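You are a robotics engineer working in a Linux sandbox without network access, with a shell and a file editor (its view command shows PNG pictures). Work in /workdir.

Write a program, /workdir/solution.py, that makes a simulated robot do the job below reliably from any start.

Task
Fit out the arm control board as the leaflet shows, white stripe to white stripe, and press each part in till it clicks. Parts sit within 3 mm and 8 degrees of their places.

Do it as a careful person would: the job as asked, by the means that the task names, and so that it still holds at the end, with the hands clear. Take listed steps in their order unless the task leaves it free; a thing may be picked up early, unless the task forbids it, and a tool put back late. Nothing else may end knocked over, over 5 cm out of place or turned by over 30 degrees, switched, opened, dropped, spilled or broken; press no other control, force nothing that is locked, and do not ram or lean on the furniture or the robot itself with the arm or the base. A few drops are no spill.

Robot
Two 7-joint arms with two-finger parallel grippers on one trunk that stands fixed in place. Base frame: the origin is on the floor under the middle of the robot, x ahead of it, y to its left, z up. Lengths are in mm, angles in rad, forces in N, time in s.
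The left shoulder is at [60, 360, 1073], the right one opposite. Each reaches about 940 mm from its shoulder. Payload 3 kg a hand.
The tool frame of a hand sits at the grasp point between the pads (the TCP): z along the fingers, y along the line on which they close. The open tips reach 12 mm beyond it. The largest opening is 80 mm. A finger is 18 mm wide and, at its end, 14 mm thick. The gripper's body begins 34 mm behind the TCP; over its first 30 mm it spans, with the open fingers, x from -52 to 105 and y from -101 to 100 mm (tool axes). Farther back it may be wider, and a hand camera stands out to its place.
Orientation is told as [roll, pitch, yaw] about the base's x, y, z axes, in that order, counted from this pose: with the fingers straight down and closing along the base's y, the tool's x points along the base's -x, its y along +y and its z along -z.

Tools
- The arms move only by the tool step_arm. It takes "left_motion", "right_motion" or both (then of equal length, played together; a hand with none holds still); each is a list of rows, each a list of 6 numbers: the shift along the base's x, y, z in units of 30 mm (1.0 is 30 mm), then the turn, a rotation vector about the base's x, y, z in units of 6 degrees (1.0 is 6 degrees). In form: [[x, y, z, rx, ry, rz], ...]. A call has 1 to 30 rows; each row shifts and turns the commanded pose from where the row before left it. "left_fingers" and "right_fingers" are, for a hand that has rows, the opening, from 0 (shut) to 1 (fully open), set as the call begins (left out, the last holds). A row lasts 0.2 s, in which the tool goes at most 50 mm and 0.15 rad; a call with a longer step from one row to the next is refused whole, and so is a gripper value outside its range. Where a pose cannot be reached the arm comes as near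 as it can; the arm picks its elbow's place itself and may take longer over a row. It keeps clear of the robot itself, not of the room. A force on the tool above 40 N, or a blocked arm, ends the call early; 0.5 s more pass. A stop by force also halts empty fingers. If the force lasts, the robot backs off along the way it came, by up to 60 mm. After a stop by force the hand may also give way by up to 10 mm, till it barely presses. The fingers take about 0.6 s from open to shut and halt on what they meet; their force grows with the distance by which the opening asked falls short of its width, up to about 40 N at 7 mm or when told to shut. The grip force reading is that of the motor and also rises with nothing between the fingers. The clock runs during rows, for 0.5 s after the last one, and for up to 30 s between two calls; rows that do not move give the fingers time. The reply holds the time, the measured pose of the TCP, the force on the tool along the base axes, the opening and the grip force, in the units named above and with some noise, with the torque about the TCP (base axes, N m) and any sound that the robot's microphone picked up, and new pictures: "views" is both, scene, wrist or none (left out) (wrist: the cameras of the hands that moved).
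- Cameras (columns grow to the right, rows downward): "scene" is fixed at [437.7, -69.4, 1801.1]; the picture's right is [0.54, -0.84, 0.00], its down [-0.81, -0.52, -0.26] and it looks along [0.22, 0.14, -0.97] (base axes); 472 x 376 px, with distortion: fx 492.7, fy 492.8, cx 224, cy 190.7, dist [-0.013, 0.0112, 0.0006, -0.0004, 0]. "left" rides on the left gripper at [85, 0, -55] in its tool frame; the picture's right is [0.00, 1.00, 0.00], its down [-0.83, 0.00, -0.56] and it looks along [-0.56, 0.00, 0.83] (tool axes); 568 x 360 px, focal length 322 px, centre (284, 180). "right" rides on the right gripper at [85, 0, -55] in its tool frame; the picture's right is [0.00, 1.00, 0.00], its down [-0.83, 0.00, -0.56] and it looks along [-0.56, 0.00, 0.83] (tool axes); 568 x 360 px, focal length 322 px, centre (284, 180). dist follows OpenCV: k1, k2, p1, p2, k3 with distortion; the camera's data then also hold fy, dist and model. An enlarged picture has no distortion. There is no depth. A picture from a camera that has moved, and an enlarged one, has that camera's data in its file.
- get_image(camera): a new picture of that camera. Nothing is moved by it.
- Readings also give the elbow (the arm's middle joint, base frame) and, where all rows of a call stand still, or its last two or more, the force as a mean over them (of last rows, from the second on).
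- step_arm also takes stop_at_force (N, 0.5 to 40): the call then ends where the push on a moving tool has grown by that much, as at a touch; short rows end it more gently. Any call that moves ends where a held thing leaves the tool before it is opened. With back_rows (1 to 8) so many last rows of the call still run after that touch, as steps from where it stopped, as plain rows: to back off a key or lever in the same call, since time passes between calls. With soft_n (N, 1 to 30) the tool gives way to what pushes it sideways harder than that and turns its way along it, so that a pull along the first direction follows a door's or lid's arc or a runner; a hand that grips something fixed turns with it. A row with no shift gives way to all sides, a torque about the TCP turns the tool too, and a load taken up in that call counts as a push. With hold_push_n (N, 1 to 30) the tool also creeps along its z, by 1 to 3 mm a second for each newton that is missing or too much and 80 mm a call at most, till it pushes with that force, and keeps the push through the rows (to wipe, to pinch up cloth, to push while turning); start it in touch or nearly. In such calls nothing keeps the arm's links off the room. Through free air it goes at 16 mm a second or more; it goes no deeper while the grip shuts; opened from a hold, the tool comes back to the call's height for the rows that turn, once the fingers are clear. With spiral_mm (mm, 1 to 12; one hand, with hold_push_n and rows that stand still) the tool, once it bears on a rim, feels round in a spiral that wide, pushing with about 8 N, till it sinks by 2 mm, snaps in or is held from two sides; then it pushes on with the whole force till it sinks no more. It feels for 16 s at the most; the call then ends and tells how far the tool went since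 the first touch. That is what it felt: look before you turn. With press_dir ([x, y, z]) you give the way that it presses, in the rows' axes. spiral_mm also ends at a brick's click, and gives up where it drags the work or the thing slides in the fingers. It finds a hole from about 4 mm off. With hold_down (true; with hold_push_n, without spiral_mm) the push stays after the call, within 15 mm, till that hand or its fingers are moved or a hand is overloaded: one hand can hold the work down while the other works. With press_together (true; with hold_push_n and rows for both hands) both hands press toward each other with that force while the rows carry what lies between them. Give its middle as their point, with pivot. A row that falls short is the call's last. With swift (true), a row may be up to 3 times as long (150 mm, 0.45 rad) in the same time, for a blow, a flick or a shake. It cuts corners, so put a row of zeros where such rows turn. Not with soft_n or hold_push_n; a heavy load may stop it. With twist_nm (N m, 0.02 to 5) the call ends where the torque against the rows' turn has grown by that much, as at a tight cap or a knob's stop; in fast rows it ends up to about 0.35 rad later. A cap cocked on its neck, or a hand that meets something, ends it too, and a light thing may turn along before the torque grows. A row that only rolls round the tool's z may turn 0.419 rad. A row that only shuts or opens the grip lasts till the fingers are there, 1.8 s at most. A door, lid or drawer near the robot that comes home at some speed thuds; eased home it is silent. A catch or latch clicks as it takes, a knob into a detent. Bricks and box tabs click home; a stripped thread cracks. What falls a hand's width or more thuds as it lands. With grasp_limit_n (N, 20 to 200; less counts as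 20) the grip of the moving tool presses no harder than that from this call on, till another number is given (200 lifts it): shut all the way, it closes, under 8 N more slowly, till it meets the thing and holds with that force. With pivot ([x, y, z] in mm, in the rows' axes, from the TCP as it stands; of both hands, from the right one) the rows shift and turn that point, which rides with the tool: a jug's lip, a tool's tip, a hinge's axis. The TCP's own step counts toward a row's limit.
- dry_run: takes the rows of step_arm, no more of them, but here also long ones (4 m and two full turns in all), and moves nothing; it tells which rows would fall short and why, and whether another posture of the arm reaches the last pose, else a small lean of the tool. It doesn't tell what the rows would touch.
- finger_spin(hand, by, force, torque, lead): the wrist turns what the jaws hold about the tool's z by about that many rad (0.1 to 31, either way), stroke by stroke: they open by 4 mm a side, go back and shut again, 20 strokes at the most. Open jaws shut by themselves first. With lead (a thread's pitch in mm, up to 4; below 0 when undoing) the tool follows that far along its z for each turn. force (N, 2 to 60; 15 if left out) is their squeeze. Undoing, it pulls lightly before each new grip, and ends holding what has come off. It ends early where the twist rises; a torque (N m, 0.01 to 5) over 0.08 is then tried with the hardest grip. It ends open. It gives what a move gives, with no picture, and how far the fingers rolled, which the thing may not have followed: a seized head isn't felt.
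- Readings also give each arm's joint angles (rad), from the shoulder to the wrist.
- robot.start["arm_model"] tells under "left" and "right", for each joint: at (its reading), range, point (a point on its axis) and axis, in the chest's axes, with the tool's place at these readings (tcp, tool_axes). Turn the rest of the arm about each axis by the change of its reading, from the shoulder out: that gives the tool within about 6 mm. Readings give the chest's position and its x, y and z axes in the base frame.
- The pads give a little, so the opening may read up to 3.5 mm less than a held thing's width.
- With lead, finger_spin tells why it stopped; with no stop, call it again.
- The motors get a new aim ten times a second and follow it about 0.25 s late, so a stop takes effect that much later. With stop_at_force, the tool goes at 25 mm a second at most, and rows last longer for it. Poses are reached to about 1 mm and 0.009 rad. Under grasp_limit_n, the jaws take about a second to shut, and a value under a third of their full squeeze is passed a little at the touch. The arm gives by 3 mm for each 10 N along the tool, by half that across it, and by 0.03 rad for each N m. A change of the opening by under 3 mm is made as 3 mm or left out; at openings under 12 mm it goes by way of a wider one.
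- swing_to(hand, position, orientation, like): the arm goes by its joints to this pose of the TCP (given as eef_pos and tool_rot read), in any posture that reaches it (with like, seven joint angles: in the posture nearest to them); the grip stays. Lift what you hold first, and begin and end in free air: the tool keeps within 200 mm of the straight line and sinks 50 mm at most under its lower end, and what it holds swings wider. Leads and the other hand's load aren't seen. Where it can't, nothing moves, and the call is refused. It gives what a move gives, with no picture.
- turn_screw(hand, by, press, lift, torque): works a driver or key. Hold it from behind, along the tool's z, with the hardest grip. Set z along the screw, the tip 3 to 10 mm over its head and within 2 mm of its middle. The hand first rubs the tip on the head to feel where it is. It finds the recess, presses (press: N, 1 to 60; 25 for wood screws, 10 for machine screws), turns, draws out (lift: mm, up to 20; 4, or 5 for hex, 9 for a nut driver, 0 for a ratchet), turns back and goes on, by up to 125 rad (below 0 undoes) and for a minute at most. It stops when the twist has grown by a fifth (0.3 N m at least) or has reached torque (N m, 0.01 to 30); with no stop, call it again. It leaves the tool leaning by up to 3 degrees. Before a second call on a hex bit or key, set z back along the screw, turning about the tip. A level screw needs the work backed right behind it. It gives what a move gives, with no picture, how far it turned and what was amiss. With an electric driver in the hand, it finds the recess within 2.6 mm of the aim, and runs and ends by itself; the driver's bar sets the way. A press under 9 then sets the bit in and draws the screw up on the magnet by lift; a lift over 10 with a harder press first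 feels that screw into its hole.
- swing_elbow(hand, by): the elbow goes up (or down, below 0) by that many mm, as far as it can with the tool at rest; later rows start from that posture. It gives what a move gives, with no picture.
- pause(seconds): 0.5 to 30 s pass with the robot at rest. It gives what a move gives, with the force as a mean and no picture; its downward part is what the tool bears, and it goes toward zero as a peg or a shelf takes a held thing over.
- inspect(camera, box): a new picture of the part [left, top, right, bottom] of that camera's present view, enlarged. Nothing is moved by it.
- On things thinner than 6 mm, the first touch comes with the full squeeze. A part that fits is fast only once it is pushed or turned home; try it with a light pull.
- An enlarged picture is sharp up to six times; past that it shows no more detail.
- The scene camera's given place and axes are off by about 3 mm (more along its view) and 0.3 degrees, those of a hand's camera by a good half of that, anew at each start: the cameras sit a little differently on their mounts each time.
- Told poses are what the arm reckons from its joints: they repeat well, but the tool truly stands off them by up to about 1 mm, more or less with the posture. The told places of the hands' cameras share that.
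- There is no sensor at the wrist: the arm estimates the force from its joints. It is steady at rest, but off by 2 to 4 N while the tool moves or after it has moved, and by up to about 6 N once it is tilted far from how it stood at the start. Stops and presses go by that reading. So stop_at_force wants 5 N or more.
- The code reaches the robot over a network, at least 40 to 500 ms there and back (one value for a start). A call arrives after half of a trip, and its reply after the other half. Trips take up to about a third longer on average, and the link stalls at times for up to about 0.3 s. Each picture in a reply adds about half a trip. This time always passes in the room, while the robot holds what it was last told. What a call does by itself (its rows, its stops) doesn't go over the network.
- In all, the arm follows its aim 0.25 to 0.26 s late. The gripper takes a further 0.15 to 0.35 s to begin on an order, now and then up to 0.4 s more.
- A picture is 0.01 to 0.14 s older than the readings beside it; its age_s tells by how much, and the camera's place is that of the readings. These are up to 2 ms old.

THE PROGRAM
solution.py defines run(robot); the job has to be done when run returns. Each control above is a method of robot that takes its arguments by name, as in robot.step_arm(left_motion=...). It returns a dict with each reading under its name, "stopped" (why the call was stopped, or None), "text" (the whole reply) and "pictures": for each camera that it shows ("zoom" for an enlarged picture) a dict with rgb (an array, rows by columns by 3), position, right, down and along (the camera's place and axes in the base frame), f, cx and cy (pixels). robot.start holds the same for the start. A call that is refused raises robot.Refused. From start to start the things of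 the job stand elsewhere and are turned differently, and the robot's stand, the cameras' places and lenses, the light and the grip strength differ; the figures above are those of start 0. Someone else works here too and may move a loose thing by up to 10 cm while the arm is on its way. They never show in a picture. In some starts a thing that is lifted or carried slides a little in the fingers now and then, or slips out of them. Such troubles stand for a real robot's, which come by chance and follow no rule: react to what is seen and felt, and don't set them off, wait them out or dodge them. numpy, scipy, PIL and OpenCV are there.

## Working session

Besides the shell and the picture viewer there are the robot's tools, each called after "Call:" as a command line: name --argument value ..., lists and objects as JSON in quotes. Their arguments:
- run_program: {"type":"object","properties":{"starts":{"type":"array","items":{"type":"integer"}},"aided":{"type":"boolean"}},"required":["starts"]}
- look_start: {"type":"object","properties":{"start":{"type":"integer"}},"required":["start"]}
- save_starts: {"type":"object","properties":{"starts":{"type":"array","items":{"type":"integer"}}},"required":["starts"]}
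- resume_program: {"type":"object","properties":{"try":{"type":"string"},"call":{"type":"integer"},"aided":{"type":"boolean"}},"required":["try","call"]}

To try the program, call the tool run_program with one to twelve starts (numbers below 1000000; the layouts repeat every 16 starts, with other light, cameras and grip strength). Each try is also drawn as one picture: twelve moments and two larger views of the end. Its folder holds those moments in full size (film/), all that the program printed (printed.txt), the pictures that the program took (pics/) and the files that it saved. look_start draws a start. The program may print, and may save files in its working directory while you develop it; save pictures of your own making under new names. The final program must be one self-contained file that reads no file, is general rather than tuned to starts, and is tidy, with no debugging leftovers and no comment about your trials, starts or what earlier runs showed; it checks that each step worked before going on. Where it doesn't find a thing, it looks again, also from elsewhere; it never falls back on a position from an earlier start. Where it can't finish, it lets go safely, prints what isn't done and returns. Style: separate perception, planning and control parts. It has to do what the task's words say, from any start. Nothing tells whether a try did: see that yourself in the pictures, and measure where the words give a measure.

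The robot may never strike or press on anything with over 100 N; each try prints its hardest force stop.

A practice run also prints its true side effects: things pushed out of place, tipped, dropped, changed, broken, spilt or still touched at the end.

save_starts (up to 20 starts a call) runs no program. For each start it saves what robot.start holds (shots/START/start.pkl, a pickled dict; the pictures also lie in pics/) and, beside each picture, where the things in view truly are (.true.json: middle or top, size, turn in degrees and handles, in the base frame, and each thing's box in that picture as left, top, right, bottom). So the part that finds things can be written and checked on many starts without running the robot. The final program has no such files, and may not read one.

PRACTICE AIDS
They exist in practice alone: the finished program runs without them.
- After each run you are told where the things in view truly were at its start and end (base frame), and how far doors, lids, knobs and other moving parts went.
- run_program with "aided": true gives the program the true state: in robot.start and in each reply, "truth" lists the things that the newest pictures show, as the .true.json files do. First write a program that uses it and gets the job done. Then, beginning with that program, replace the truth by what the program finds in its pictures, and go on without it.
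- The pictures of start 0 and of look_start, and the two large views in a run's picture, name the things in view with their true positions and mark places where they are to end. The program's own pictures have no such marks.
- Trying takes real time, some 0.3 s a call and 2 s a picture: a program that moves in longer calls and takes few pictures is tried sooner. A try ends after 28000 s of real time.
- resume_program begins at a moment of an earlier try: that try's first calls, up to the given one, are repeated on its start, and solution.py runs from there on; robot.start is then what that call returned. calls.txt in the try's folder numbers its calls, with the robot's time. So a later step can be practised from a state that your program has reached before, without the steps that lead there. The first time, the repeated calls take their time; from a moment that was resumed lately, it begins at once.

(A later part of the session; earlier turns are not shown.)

View /workdir/pics/a.png

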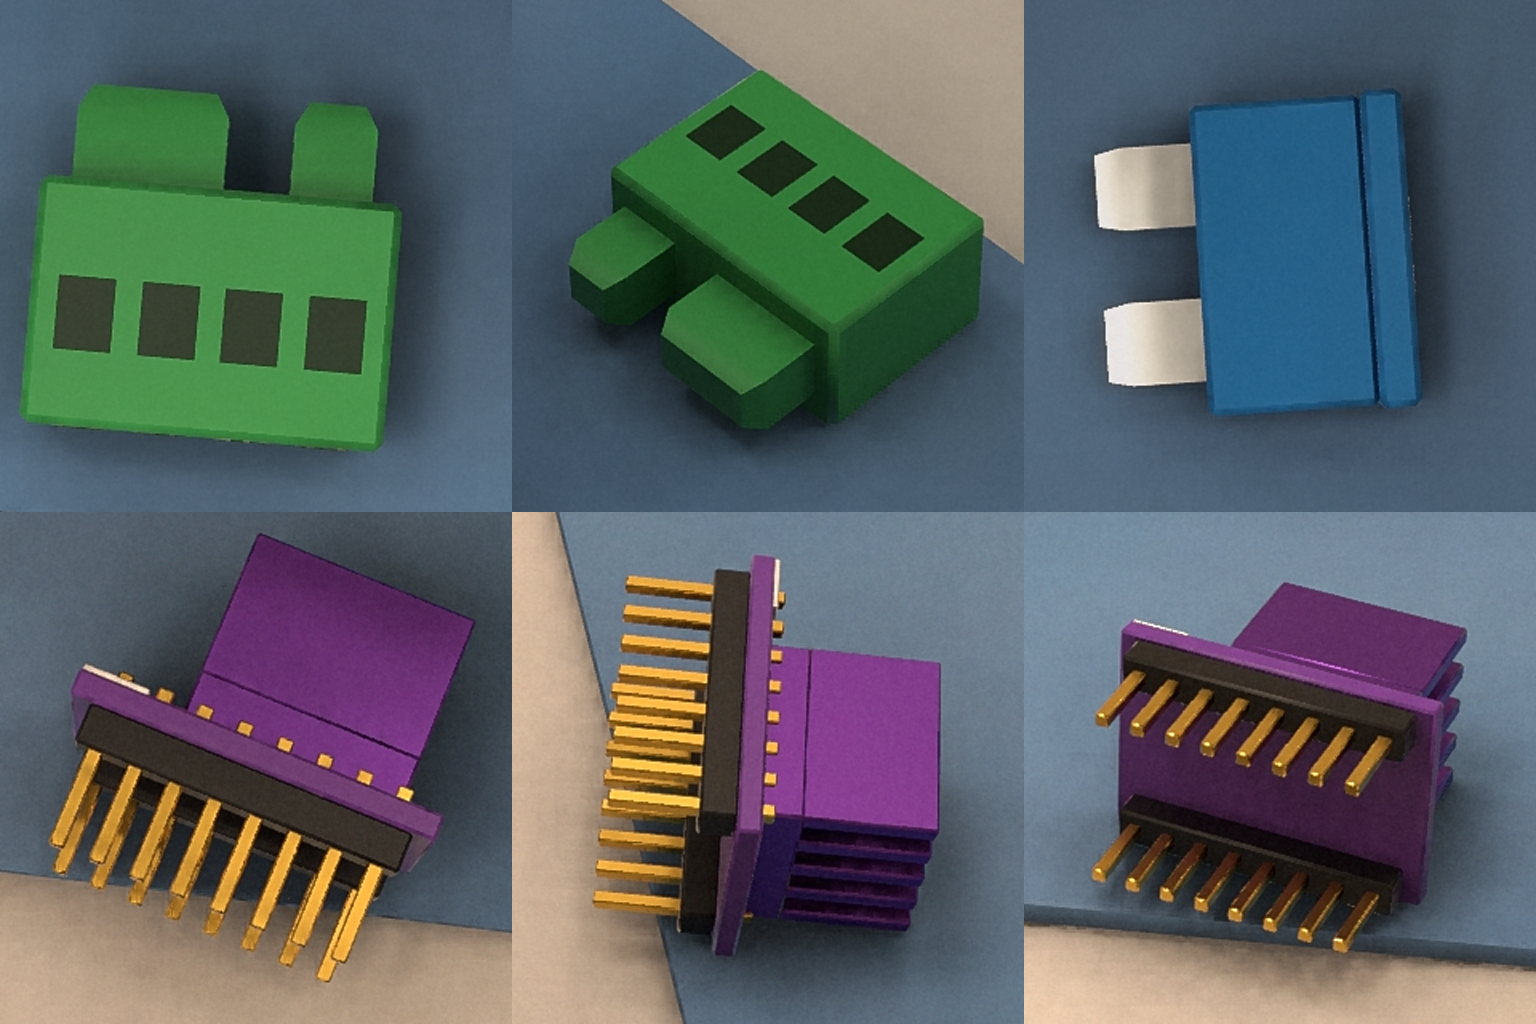

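```bash
cd /workdir && ls -la . src dev data && cat src/00_head.py src/10_geom.py
```

```text
.:
total 56
drwxr-xr-x  9 agent agent  4096 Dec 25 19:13 .
drwxr-xr-x 22 root  root   4096 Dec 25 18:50 ..
drwxr-xr-x  2 agent agent  4096 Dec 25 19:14 data
drwxr-xr-x  2 agent agent  4096 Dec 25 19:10 dev
drwxr-xr-x  2 agent agent  4096 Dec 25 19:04 pics
drwxr-xr-x 23 agent agent  4096 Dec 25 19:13 runs
drwxr-xr-x 18 agent agent  4096 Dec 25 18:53 shots
-rw-r--r--  1 agent agent 12169 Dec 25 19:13 solution.py
drwxr-xr-x  2 agent agent  4096 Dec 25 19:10 src
drwxr-xr-x  3 agent agent  4096 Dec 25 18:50 start0
-rw-r--r--  1 agent agent   735 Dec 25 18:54 tab.py

data:
total 50980
drwxr-xr-x 2 agent agent     4096 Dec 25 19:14 .
drwxr-xr-x 9 agent agent     4096 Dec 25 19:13 ..
-rw-r--r-- 1 agent agent 36225897 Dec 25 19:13 m0.pkl
-rw-r--r-- 1 agent agent  6754148 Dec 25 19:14 m14.pkl
-rw-r--r-- 1 agent agent  9210162 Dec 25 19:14 m4.pkl

dev:
total 20
drwxr-xr-x 2 agent agent 4096 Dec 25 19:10 .
drwxr-xr-x 9 agent agent 4096 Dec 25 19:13 ..
-rw-r--r-- 1 agent agent 3436 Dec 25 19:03 base.py
-rw-r--r-- 1 agent agent  567 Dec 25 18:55 mont.py
-rw-r--r-- 1 agent agent 2532 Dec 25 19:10 probe_base.py

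src:
total 24
drwxr-xr-x 2 agent agent 4096 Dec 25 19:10 .
drwxr-xr-x 9 agent agent 4096 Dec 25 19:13 ..
-rw-r--r-- 1 agent agent  605 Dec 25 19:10 00_head.py
-rw-r--r-- 1 agent agent 8257 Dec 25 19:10 10_geom.py
"""Fit out the arm control board.

The parts lie strewn about, mostly on their sides.  Each one is measured with a hand camera,
picked up, passed from hand to hand until it is held from its top, and pressed into its socket.

Sections: geometry, models, perception, planning, control, the job.
Lengths are in mm.  A pose is a 4 x 4 matrix; poses are in the base frame unless named otherwise.
"""
import itertools
from dataclasses import dataclass, field
from functools import cached_property

import cv2
import numpy as np
from scipy.spatial import ConvexHull
from scipy.spatial.transform import Rotation

# ======================================================================================
# Geometry
# ======================================================================================

UP = np.array([0.0, 0.0, 1.0])


def unit(v):
    v = np.asarray(v, float)
    return v / np.maximum(np.linalg.norm(v, axis=-1, keepdims=True), 1e-12)


def turn(axis, degrees):
    """Rotation matrix about 'x', 'y' or 'z'."""
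    return Rotation.from_euler(axis, degrees, degrees=True).as_matrix()


def rotvec(matrix):
    return Rotation.from_matrix(matrix).as_rotvec()


def from_rotvec(vector):
    return Rotation.from_rotvec(vector).as_matrix()


def pose(position=(0, 0, 0), rotation=np.eye(3)):
    position, rotation = np.asarray(position, float), np.asarray(rotation, float)
    out = np.zeros(np.broadcast_shapes(position.shape[:-1], rotation.shape[:-2]) + (4, 4))
    out[..., :3, :3], out[..., :3, 3], out[..., 3, 3] = rotation, position, 1.0
    return out


def inverse(frame):
    back = np.swapaxes(frame[..., :3, :3], -1, -2)
    return pose(-(back @ frame[..., :3, 3:])[..., 0], back)


def apply(frame, points):
    return np.asarray(points, float) @ frame[:3, :3].T + frame[:3, 3]


def shifted(frame, offset):
    """The pose moved by an offset along the base axes."""
    return pose(frame[..., :3, 3] + offset, frame[..., :3, :3])


def backed(frame, distance):
    """The tool pose drawn back along its fingers."""
    return frame @ pose((0, 0, -distance))


def difference(a, b):
    """Distance in mm and angle in degrees between two poses."""
    angle = np.linalg.norm(rotvec(a[:3, :3].T @ b[:3, :3]))
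    return np.linalg.norm(a[:3, 3] - b[:3, 3]), np.degrees(angle)


def blend(a, b, shares):
    """Poses on the straight way from a to b."""
    shares = np.asarray(shares, float)[:, None]
    spin = from_rotvec(shares * rotvec(b[:3, :3] @ a[:3, :3].T))
    return pose(a[:3, 3] + shares * (b[:3, 3] - a[:3, 3]), spin @ a[:3, :3])


@dataclass
class Boxes:
    """Oriented boxes; the last leading axis counts the boxes of one body."""
    centre: np.ndarray
    axes: np.ndarray
    half: np.ndarray

    @staticmethod
    def from_limits(limits):
        """From rows of (x0, x1, y0, y1, z0, z1)."""
        limits = np.asarray(limits, float)
        low, high = limits[..., 0::2], limits[..., 1::2]
        return Boxes((low + high) / 2, np.broadcast_to(np.eye(3), low.shape + (3,)), np.abs(high - low) / 2)

    @staticmethod
    def join(groups):
        return Boxes(*(np.concatenate([getattr(g, name) for g in groups]) for name in ("centre", "axes", "half")))

    def __getitem__(self, index):
        return Boxes(self.centre[index], self.axes[index], self.half[index])

    def placed(self, frames):
        rotation = frames[..., None, :3, :3]
        centre = (rotation @ self.centre[..., None])[..., 0] + frames[..., None, :3, 3]
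        return Boxes(centre, rotation @ self.axes, np.broadcast_to(self.half, centre.shape))

    def near(self, point, radius):
        local = np.abs(((point - self.centre)[:, None, :] @ self.axes)[:, 0])
        return self[np.linalg.norm(np.maximum(local - self.half, 0), axis=1) < radius]


def pair_gaps(a, b):
    """Width of the best separating slab between boxes a[i] and b[i]; below zero they overlap."""
    relative = np.swapaxes(a.axes, -1, -2) @ b.axes
    size = np.abs(relative)
    offset = ((b.centre - a.centre)[:, None, :] @ a.axes)[:, 0]
    gap = (np.abs(offset) - a.half - (size @ b.half[..., None])[..., 0]).max(1)
    offset_b = (offset[:, None, :] @ relative)[:, 0]
    gap = np.maximum(gap, (np.abs(offset_b) - b.half - (a.half[:, None, :] @ size)[:, 0]).max(1))
    rest_b = b.half[:, None, [1, 2, 0]] * size[:, :, [2, 0, 1]] + b.half[:, None, [2, 0, 1]] * size[:, :, [1, 2, 0]]
    for i, j, k in ((0, 1, 2), (1, 2, 0), (2, 0, 1)):
        length = np.sqrt(np.maximum(1 - relative[:, i] ** 2, 1e-9))
        reach = a.half[:, j, None] * size[:, k] + a.half[:, k, None] * size[:, j] + rest_b[:, i]
        apart = np.abs(offset[:, k, None] * relative[:, j] - offset[:, j, None] * relative[:, k]) - reach
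        gap = np.maximum(gap, np.where(length > 0.05, apart / length, -1e9).max(1))
    return gap


def gaps(bodies, obstacles, limit=12.0):
    """For each box of each body, its distance from the nearest obstacle, up to a limit."""
    shape = bodies.centre.shape[:-1]
    flat = Boxes(bodies.centre.reshape(-1, 3), bodies.axes.reshape(-1, 3, 3), bodies.half.reshape(-1, 3))
    radius = np.linalg.norm(flat.half, axis=1)
    out = np.full(len(radius), float(limit))
    for centre, axes, half in zip(obstacles.centre, obstacles.axes, obstacles.half):
        outside = np.maximum(np.abs((flat.centre - centre) @ axes) - half, 0)
        close = np.flatnonzero(np.linalg.norm(outside, axis=1) - radius < out)
        if len(close):
            other = Boxes(centre[None], axes[None], half[None])
            out[close] = np.minimum(out[close], pair_gaps(flat[close], other))
    return out.reshape(shape)


class Chain:
    """Kinematics of one arm, from the joint axes that the robot tells."""

    REST = np.array([0.3, 0.2, 0.1, 2.1, 0.0, 0.8, -0.8])
    STIFFNESS = np.array([0.0, 0.0, 1.0, 0.0, 0.1, 0.0, 0.1])
    LEVER = 300.0

    def __init__(self, model, chest):
        self.zero = np.array(model["at"])
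        self.low, self.high = np.array(model["range"]).T
        self.points = apply(chest, model["point"])
        self.axes = unit(np.array(model["axis"]) @ chest[:3, :3].T)
        self.tool = chest @ pose(model["tcp"], Rotation.from_matrix(np.array(model["tool_axes"]).T).as_matrix())

    def forward(self, joints):
        """Tool poses, with a point on each joint and its axis, for rows of joint angles."""
        rotation, shift = np.eye(3)[None], np.zeros((len(joints), 3))
        points, axes = [], []
        for point, axis, angle in zip(self.points, self.axes, (joints - self.zero).T):
            points.append(rotation @ point + shift)
            axes.append(np.broadcast_to(rotation @ axis, shift.shape))
            cross = np.cross(np.eye(3), axis)
            angle = angle[:, None, None]
            rotation = rotation @ (np.eye(3) + np.sin(angle) * cross + (1 - np.cos(angle)) * (cross @ cross))
            shift = points[-1] - rotation @ point
        return pose(shift, rotation) @ self.tool, np.stack(points, 1), np.stack(axes, 1)

    def solve(self, targets):
        """Joint angles for tool poses, and how far they stay from the limits (below zero: out of reach)."""
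        joints = np.tile(self.REST, (len(targets), 1))
        middle = (self.low[6] + self.high[6]) / 2
        for step in range(26):
            tools, points, axes = self.forward(joints)
            if step == 0:
                across = np.einsum("ni,nij->nj", targets[:, :3, 0], tools[:, :3, :3])
                joints[:, 6] += np.arctan2(across[:, 1], across[:, 0]) * (axes[:, 6] * tools[:, :3, 2]).sum(1)
                continue
            error = np.hstack([(targets[:, :3, 3] - tools[:, :3, 3]) / self.LEVER,
                               rotvec(targets[:, :3, :3] @ np.swapaxes(tools[:, :3, :3], 1, 2))])
            jacobian = np.concatenate([np.cross(axes, tools[:, None, :3, 3] - points) / self.LEVER, axes], 2)
            gram = np.swapaxes(jacobian, 1, 2) @ jacobian + 0.003 * np.eye(6)
            drift = np.zeros_like(joints)
            if step < 20:
                crowding = np.maximum(self.low + 0.3 - joints, 0) - np.maximum(joints - self.high + 0.3, 0)
                drift = 0.3 * self.STIFFNESS * (self.REST - joints) + (0.8 * crowding if step > 9 else 0)
            wanted = error - (drift[:, None, :] @ jacobian)[:, 0]
            move = drift + (jacobian @ np.linalg.solve(gram, wanted[..., None]))[..., 0]
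            joints += move / np.maximum(1, np.abs(move).max(1, keepdims=True) / 0.5)
            if step < 10:
                joints[:, 6] = (joints[:, 6] - middle + np.pi) % (2 * np.pi) - np.pi + middle
            joints[:, :6] = np.clip(joints[:, :6], self.low[:6], self.high[:6])
        room = np.minimum(joints - self.low, self.high - joints)
        room[:, 3] = np.minimum(room[:, 3], joints[:, 3] - 0.62)
        return joints, np.where(np.abs(error).max(1) < 0.01, room.min(1), -1.0)
```

```bash
cd /workdir && cat dev/probe_base.py dev/base.py dev/mont.py; cat tab.py; ls runs
```

```text
import pickle,time
R0=np.diag([-1.,1,-1])
MOUNT=pose((85,0,-55),Rotation.from_matrix(np.array([[0,1,0],[-0.8268,0,-0.5625],[-0.5625,0,0.8268]]).T).as_matrix())
class PArm:
    def __init__(s,robot,side):
        s.r=robot; s.side=side; s.last=robot.start
        st=robot.start
        s.chain=Chain(st['arm_model'][side],pose(st['chest position'],np.array(st['chest axes']).T))
        s.cmd=s.meas()
    def meas(s): return pose(s.last[s.side+'_eef_pos'],Rotation.from_euler('xyz',s.last[s.side+'_tool_rot']).as_matrix()@R0)
    def play(s,poses,fingers=None,still=0,**kw):
        poses=list(poses)+[poses[-1]]*still
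        while poses:
            ch=poses[:30]; poses=poses[30:]; rows=[]; prev=s.cmd
            for T in ch:
                rows.append(list((T[:3,3]-prev[:3,3])/30)+list(np.degrees(rotvec(T[:3,:3]@prev[:3,:3].T))/6)); prev=T
            a={s.side+'_motion':rows}
            if fingers is not None: a[s.side+'_fingers']=fingers
            s.last=s.r.step_arm(**a,**kw); s.cmd=prev
            extra=[l for l in s.last['text'].split('\n') if not l.startswith(('left_','right_','chest','time','left joints','right joints'))]
            if extra: print('  NOTE',extra)
            if s.last['stopped'] or difference(s.meas(),s.cmd)[0]>8:
                s.cmd=s.meas(); break
        return s.last
    def line(s,T,step=40,**kw):
        d,a=difference(s.cmd,T); n=max(1,int(np.ceil(max(d/step,a/8))))
        return s.play(blend(s.cmd,T,np.arange(1,n+1)/n),**kw)
    def go(s,T,**kw):
        q0=np.array(s.last[s.side+'_joint angles']); q1,room=s.chain.solve(T[None]); q1=q1[0]
        if room[0]<0: print('unreachable'); return None
        n=int(max(difference(s.cmd,T)[0]/40,np.abs(q1-q0)[[0,4,6]].sum()/.13,difference(s.cmd,T)[1]/7))+2
        t=np.arange(0,n+1)/n
        F=s.chain.forward(q0+t[:,None]*(q1-q0))[0]
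        C=blend(inverse(F[0])@s.cmd,inverse(F[-1])@T,t)
        P=pose(s.cmd[:3,3]+t[:,None]*(T[:3,3]-s.cmd[:3,3]),(F@C)[:,:3,:3])
        return s.play(P[1:],**kw)
    def look(s,P,mag):
        c=apply(inverse(s.meas()@MOUNT),P); u,v=284+321.9*c[0]/c[2],180+321.9*c[1]/c[2]
        w,h=284/mag,180/mag; u=np.clip(u,w,568-w); v=np.clip(v,h,360-h)
        r=s.r.inspect(camera=s.side,box=[round(u-w),round(v-h),round(u+w),round(v+h)])
        p=r['pictures']['zoom']; p['tool']=s.meas(); p['side']=s.side
        return p
def viewpose(P,dist,yaw,pitch):
    R=turn('z',yaw)@turn('y',pitch)@R0
    T=pose((0,0,0),R); c=T@MOUNT
    return shifted(T,np.array(P,float)-dist*c[:3,2]-c[:3,3])
import numpy as np, pickle, cv2, time
from scipy.spatial.transform import Rotation as Rot
R0=np.diag([-1.,1,-1])
def rmat(rpy): return Rot.from_euler('xyz',rpy).as_matrix()@R0
def Rz(d): return Rot.from_euler('z',d,degrees=True).as_matrix()
def Ry(d): return Rot.from_euler('y',d,degrees=True).as_matrix()
def Rx(d): return Rot.from_euler('x',d,degrees=True).as_matrix()
class Arm:
    def __init__(s,robot,side):
        s.r=robot; s.side=side; s.last=robot.start
        s.p=np.array(robot.start[side+'_eef_pos'],float); s.R=rmat(robot.start[side+'_tool_rot'])
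    def meas(s): return np.array(s.last[s.side+'_eef_pos'],float), rmat(s.last[s.side+'_tool_rot'])
    def go(s,p,R=None,step=40,astep=0.13,fingers=None,still=0,**kw):
        p=np.array(p,float); R=s.R if R is None else R
        d=p-s.p; rv=Rot.from_matrix(R@s.R.T).as_rotvec()
        n=max(1,int(np.ceil(max(np.linalg.norm(d)/step,np.linalg.norm(rv)/astep))))
        rows=[list(d/n/30)+list(np.degrees(rv)/n/6)]*n+[[0]*6]*still
        while rows:
            a={s.side+'_motion':rows[:30]}; rows=rows[30:]
            if fingers is not None: a[s.side+'_fingers']=fingers
            s.last=s.r.step_arm(**a,**kw)
            if s.last['stopped']:
                print('stopped',s.last['stopped']); s.p,s.R=s.meas(); return s.last
        s.p,s.R=p,R
        return s.last
def save(name,rep):
    pickle.dump(rep,open(name+'.pkl','wb'))
def project(pic,P):
    d=np.asarray(P,float)-pic['position']; z=d@pic['along']
    return np.stack([pic['cx']+pic['f']*(d@pic['right'])/z, pic['cy']+pic['f']*(d@pic['down'])/z],-1)
CAM_T=np.array([85.,0,-55]); CAM_R=np.array([[0,1,0],[-0.8268,0,-0.5625],[-0.5625,0,0.8268]])
def campic(arm):
    p,R=arm.meas()
    return dict(position=p+R@CAM_T,right=R@CAM_R[0],down=R@CAM_R[1],along=R@CAM_R[2],f=321.9,cx=284.,cy=180.)
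def zoom(robot,arm,P,mag):
    u,v=project(campic(arm),P); w,h=284/mag,180/mag
    u=np.clip(u,w,568-w); v=np.clip(v,h,360-h)
    return robot.inspect(camera=arm.side,box=[round(u-w),round(v-h),round(u+w),round(v+h)])
def aim(P,dist,yaw,pitch):
    """tool pose so that the camera looks at P from dist; pitch = tool lean"""
    R=Rz(yaw)@Ry(pitch)@R0
    c=np.array(P,float)-dist*(R@CAM_R[2])
    return c-R@CAM_T,R
def lookat(c,P,up):
    c=np.array(c,float)
    a=np.array(P,float)-c; a/=np.linalg.norm(a); r=np.cross(a,up); r/=np.linalg.norm(r); d=np.cross(a,r)
    R=np.array([r,d,a]).T@CAM_R
    U,_,V=np.linalg.svd(R); R=U@V
    return c-R@CAM_T,R
def ortho(pic,z,x0,x1,y0,y1,res):
    xs=np.arange(x1,x0,-res); ys=np.arange(y1,y0,-res)
    X,Y=np.meshgrid(xs,ys,indexing='ij')
    uv=project(pic,np.stack([X,Y,np.full_like(X,z)],-1)).astype(np.float32)
    return cv2.remap(pic['rgb'],uv[...,0]-.5,uv[...,1]-.5,cv2.INTER_LINEAR),xs,ys
def rough_board(pic):
    im,xs,ys=ortho(pic,760,250,1000,-450,450,2)
    f=cv2.GaussianBlur(im,(0,0),1.5).astype(float)+4
    g=(np.log(f[...,1]/f[...,0])>.2)&(np.log(f[...,1]/f[...,2])>.15)
    g=cv2.morphologyEx(g.astype(np.uint8),cv2.MORPH_CLOSE,np.ones((5,5)))
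    g=cv2.morphologyEx(g,cv2.MORPH_OPEN,np.ones((9,9)))
    best=None
    for c in cv2.findContours(g,cv2.RETR_EXTERNAL,cv2.CHAIN_APPROX_SIMPLE)[0]:
        (u,v),(w,h),a=cv2.minAreaRect(c)
        x,y=xs[0]-2*v,ys[0]-2*u
        sc=abs(max(w,h)*2-200)+abs(min(w,h)*2-130)+abs(y)*.3
        if w<h: a-=90
        if best is None or sc<best[0]: best=(sc,x,y,-((a+90)%180-90),w*2,h*2)
    return best
import sys,cv2,numpy as np
# mont.py out cols scale rot files...
out,cols,sc,rot=sys.argv[1],int(sys.argv[2]),float(sys.argv[3]),int(sys.argv[4])
ims=[cv2.imread(f) for f in sys.argv[5:]]
if rot: ims=[i[::-1,::-1] for i in ims]
ims=[cv2.resize(i,None,fx=sc,fy=sc,interpolation=cv2.INTER_CUBIC if sc>1 else cv2.INTER_AREA) for i in ims]
h=max(i.shape[0] for i in ims);w=max(i.shape[1] for i in ims)
W=np.zeros(((len(ims)+cols-1)//cols*h,cols*w,3),np.uint8)
for k,i in enumerate(ims): W[k//cols*h:k//cols*h+i.shape[0],k%cols*w:k%cols*w+i.shape[1]]=i
cv2.imwrite(out,W)
import json,sys,pickle
for s in range(16):
    seen={}
    for c in ['scene','left','right']:
        for t in json.load(open(f'shots/{s}/pics/000_{c}.true.json'))['things']:
            seen[(t['name'],tuple(t['centre']))]=t
    st=pickle.load(open(f'shots/{s}/start.pkl','rb'))
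    print('start',s,len(seen),st['left_eef_pos'],st['right_eef_pos'],st['pictures']['scene']['position'],st['pictures']['scene']['rgb'].shape,st['pictures']['left']['rgb'].shape, st['pictures']['left']['f'], st['chest position'])
    for k in sorted(seen):
        t=seen[k]; print('   ',t['name'],t['centre'],t['size'],t['yaw'],t.get('tilt'),t['foot_top_z'],{a:b for a,b in t.items() if a not in('name','centre','size','yaw','tilt','foot_top_z','box')})
002_start1
003_start0
004_start0
005_start0
006_start0
007_start0
007_start1
007_start10
007_start11
007_start2
007_start3
007_start4
007_start5
007_start6
007_start7
007_start8
007_start9
008_start0
009_start0
010_start14
010_start4
```

View /workdir/start0/pics/000_scene.png

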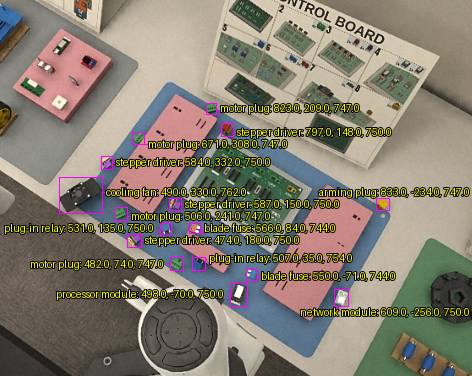

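```bash
cd /workdir && mkdir -p tmp && cat > dev/show.py <<'EOF'
import sys,pickle,cv2,numpy as np
# show.py file out cols scale idx...
D=pickle.load(open(sys.argv[1],'rb')); out=sys.argv[2]; cols=int(sys.argv[3]); sc=float(sys.argv[4])
idx=[]
for a in sys.argv[5:]:
    if '-' in a: x,y=a.split('-'); idx+=range(int(x),int(y)+1)
    else: idx.append(int(a))
ims=[]
for i in idx:
    t,p=D[i]; im=cv2.resize(p['rgb'][...,::-1].copy(),None,fx=sc,fy=sc,interpolation=cv2.INTER_CUBIC if sc>1 else cv2.INTER_AREA)
    cv2.putText(im,str(i),(4,16),0,.55,(0,255,255),1); ims.append(im)
    print(i,t and {k:t[k] for k in t if k in('name','centre','yaw','tilt')},np.round(p['position'],1),np.round(p['along'],2),round(p['f']),p['rgb'].shape)
h=max(i.shape[0] for i in ims);w=max(i.shape[1] for i in ims)
W=np.zeros(((len(ims)+cols-1)//cols*h,cols*w,3),np.uint8)
for k,i in enumerate(ims): W[k//cols*h:k//cols*h+i.shape[0],k%cols*w:k%cols*w+i.shape[1]]=i
cv2.imwrite(out,W)
EOF
python3 dev/show.py data/m0.pkl tmp/a.png 3 0.9 0-11
```

```text
0 {'name': 'motor plug', 'centre': [482.0, 74.0, 747.0], 'yaw': -88.0, 'tilt': 90} [474.8  73.1 936.4] [ 0.04  0.01 -1.  ] 1931 (360, 568, 3)
1 {'name': 'motor plug', 'centre': [482.0, 74.0, 747.0], 'yaw': -88.0, 'tilt': 90} [320.1  54.4 886.7] [ 0.75  0.09 -0.65] 1925 (360, 568, 3)
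2 {'name': 'motor plug', 'centre': [482.0, 74.0, 747.0], 'yaw': -88.0, 'tilt': 90} [425.6 182.2 922.9] [ 0.26 -0.5  -0.82] 1925 (360, 568, 3)
3 {'name': 'motor plug', 'centre': [482.0, 74.0, 747.0], 'yaw': -88.0, 'tilt': 90} [581.5 183.1 899.3] [-0.47 -0.51 -0.72] 1931 (360, 568, 3)
4 {'name': 'motor plug', 'centre': [482.0, 74.0, 747.0], 'yaw': -88.0, 'tilt': 90} [445.1 -72.4 898.8] [ 0.16  0.68 -0.71] 1925 (360, 568, 3)
5 {'name': 'motor plug', 'centre': [482.0, 74.0, 747.0], 'yaw': -88.0, 'tilt': 90} [589.9  26.1 923.4] [-0.52  0.22 -0.83] 1925 (360, 568, 3)
6 {'name': 'blade fuse', 'centre': [550.0, -71.0, 744.0], 'yaw': 11.0, 'tilt': 90} [540.9 -72.5 932.1] [ 0.04  0.01 -1.  ] 1925 (360, 568, 3)
7 {'name': 'blade fuse', 'centre': [550.0, -71.0, 744.0], 'yaw': 11.0, 'tilt': 90} [385.8 -92.  882.4] [ 0.75  0.09 -0.65] 1931 (360, 568, 3)
8 {'name': 'blade fuse', 'centre': [550.0, -71.0, 744.0], 'yaw': 11.0, 'tilt': 90} [492.3  35.4 919.2] [ 0.26 -0.5  -0.82] 1931 (360, 568, 3)
9 {'name': 'blade fuse', 'centre': [550.0, -71.0, 744.0], 'yaw': 11.0, 'tilt': 90} [647.1  36.7 895.4] [-0.48 -0.51 -0.72] 1925 (360, 568, 3)
10 {'name': 'blade fuse', 'centre': [550.0, -71.0, 744.0], 'yaw': 11.0, 'tilt': 90} [ 510.4 -220.6  896.1] [ 0.16  0.68 -0.71] 1931 (360, 568, 3)
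11 {'name': 'blade fuse', 'centre': [550.0, -71.0, 744.0], 'yaw': 11.0, 'tilt': 90} [ 655.  -122.4  919.8] [-0.51  0.22 -0.83] 1925 (360, 568, 3)
```

View /workdir/tmp/a.png

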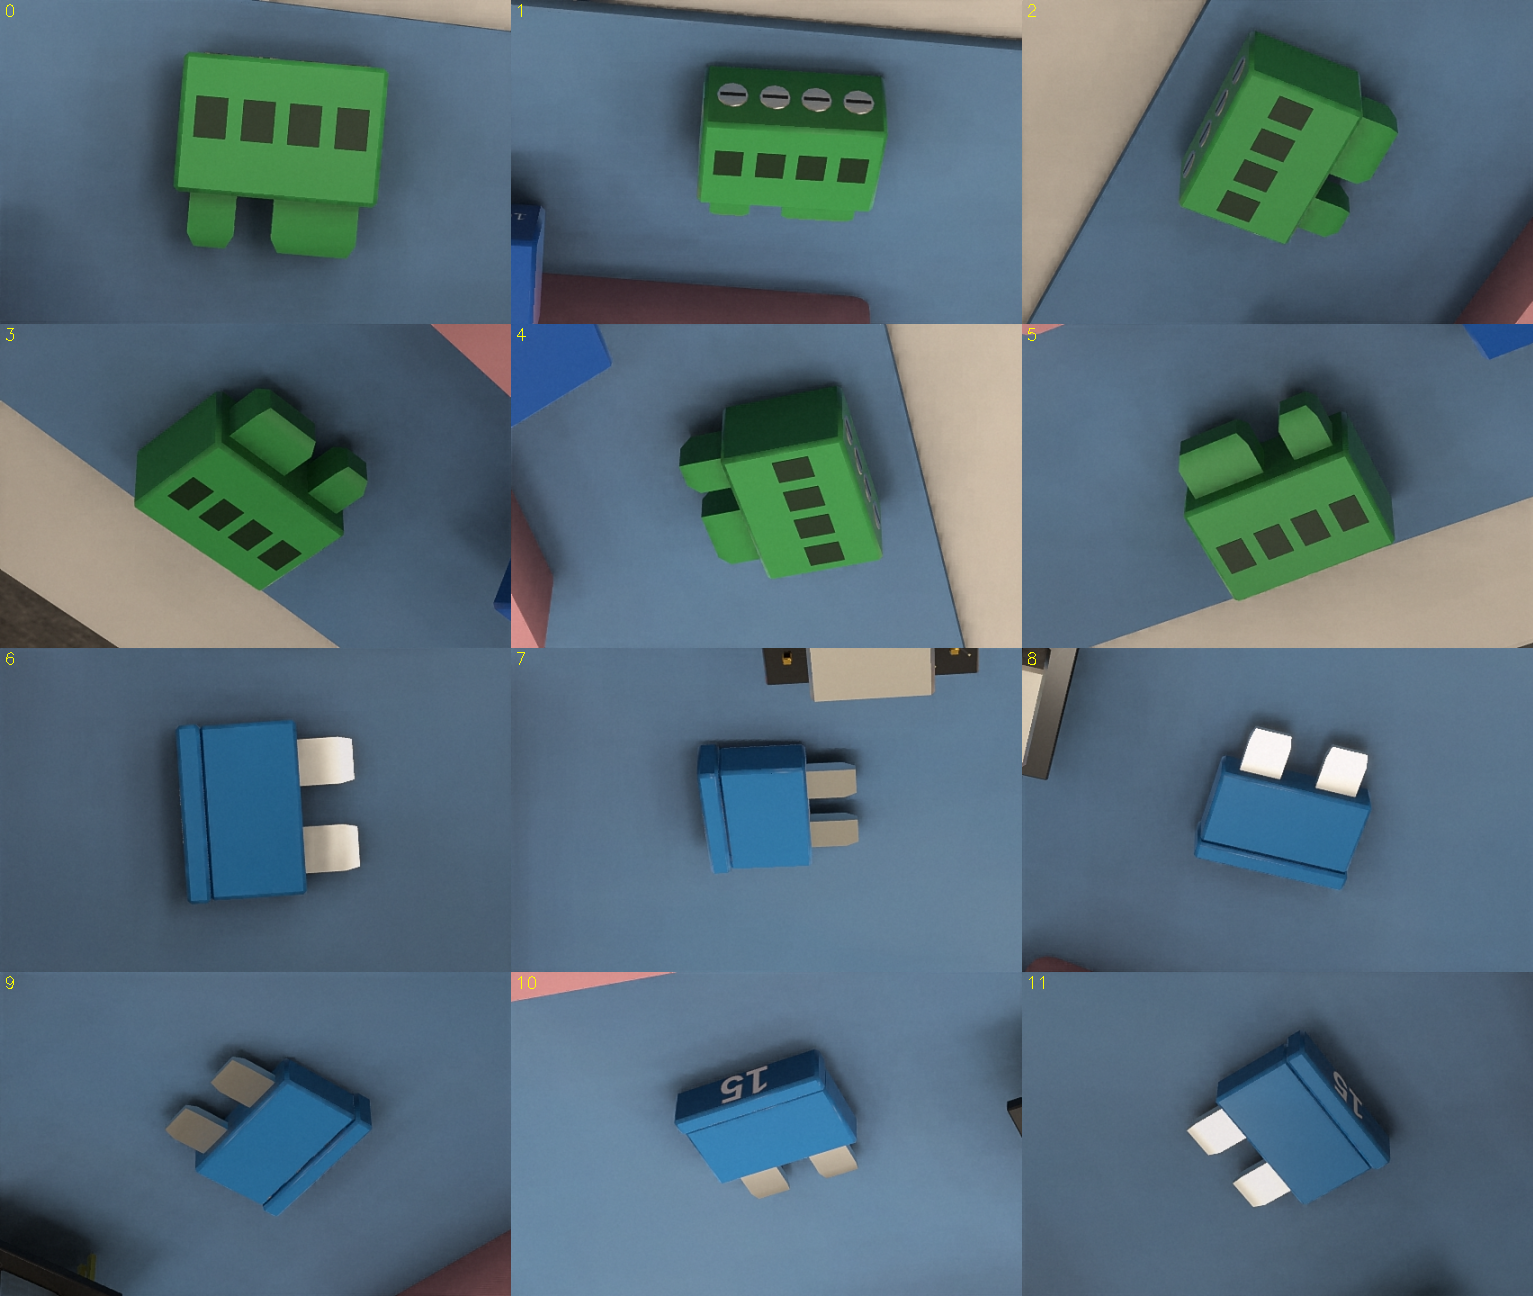

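```bash
cd /workdir && python3 dev/show.py data/m0.pkl tmp/a.png 3 0.9 12-23 >/dev/null; python3 dev/show.py data/m0.pkl tmp/b.png 3 0.9 24-28 47-53 > /dev/null
```

```text
(no output)
```

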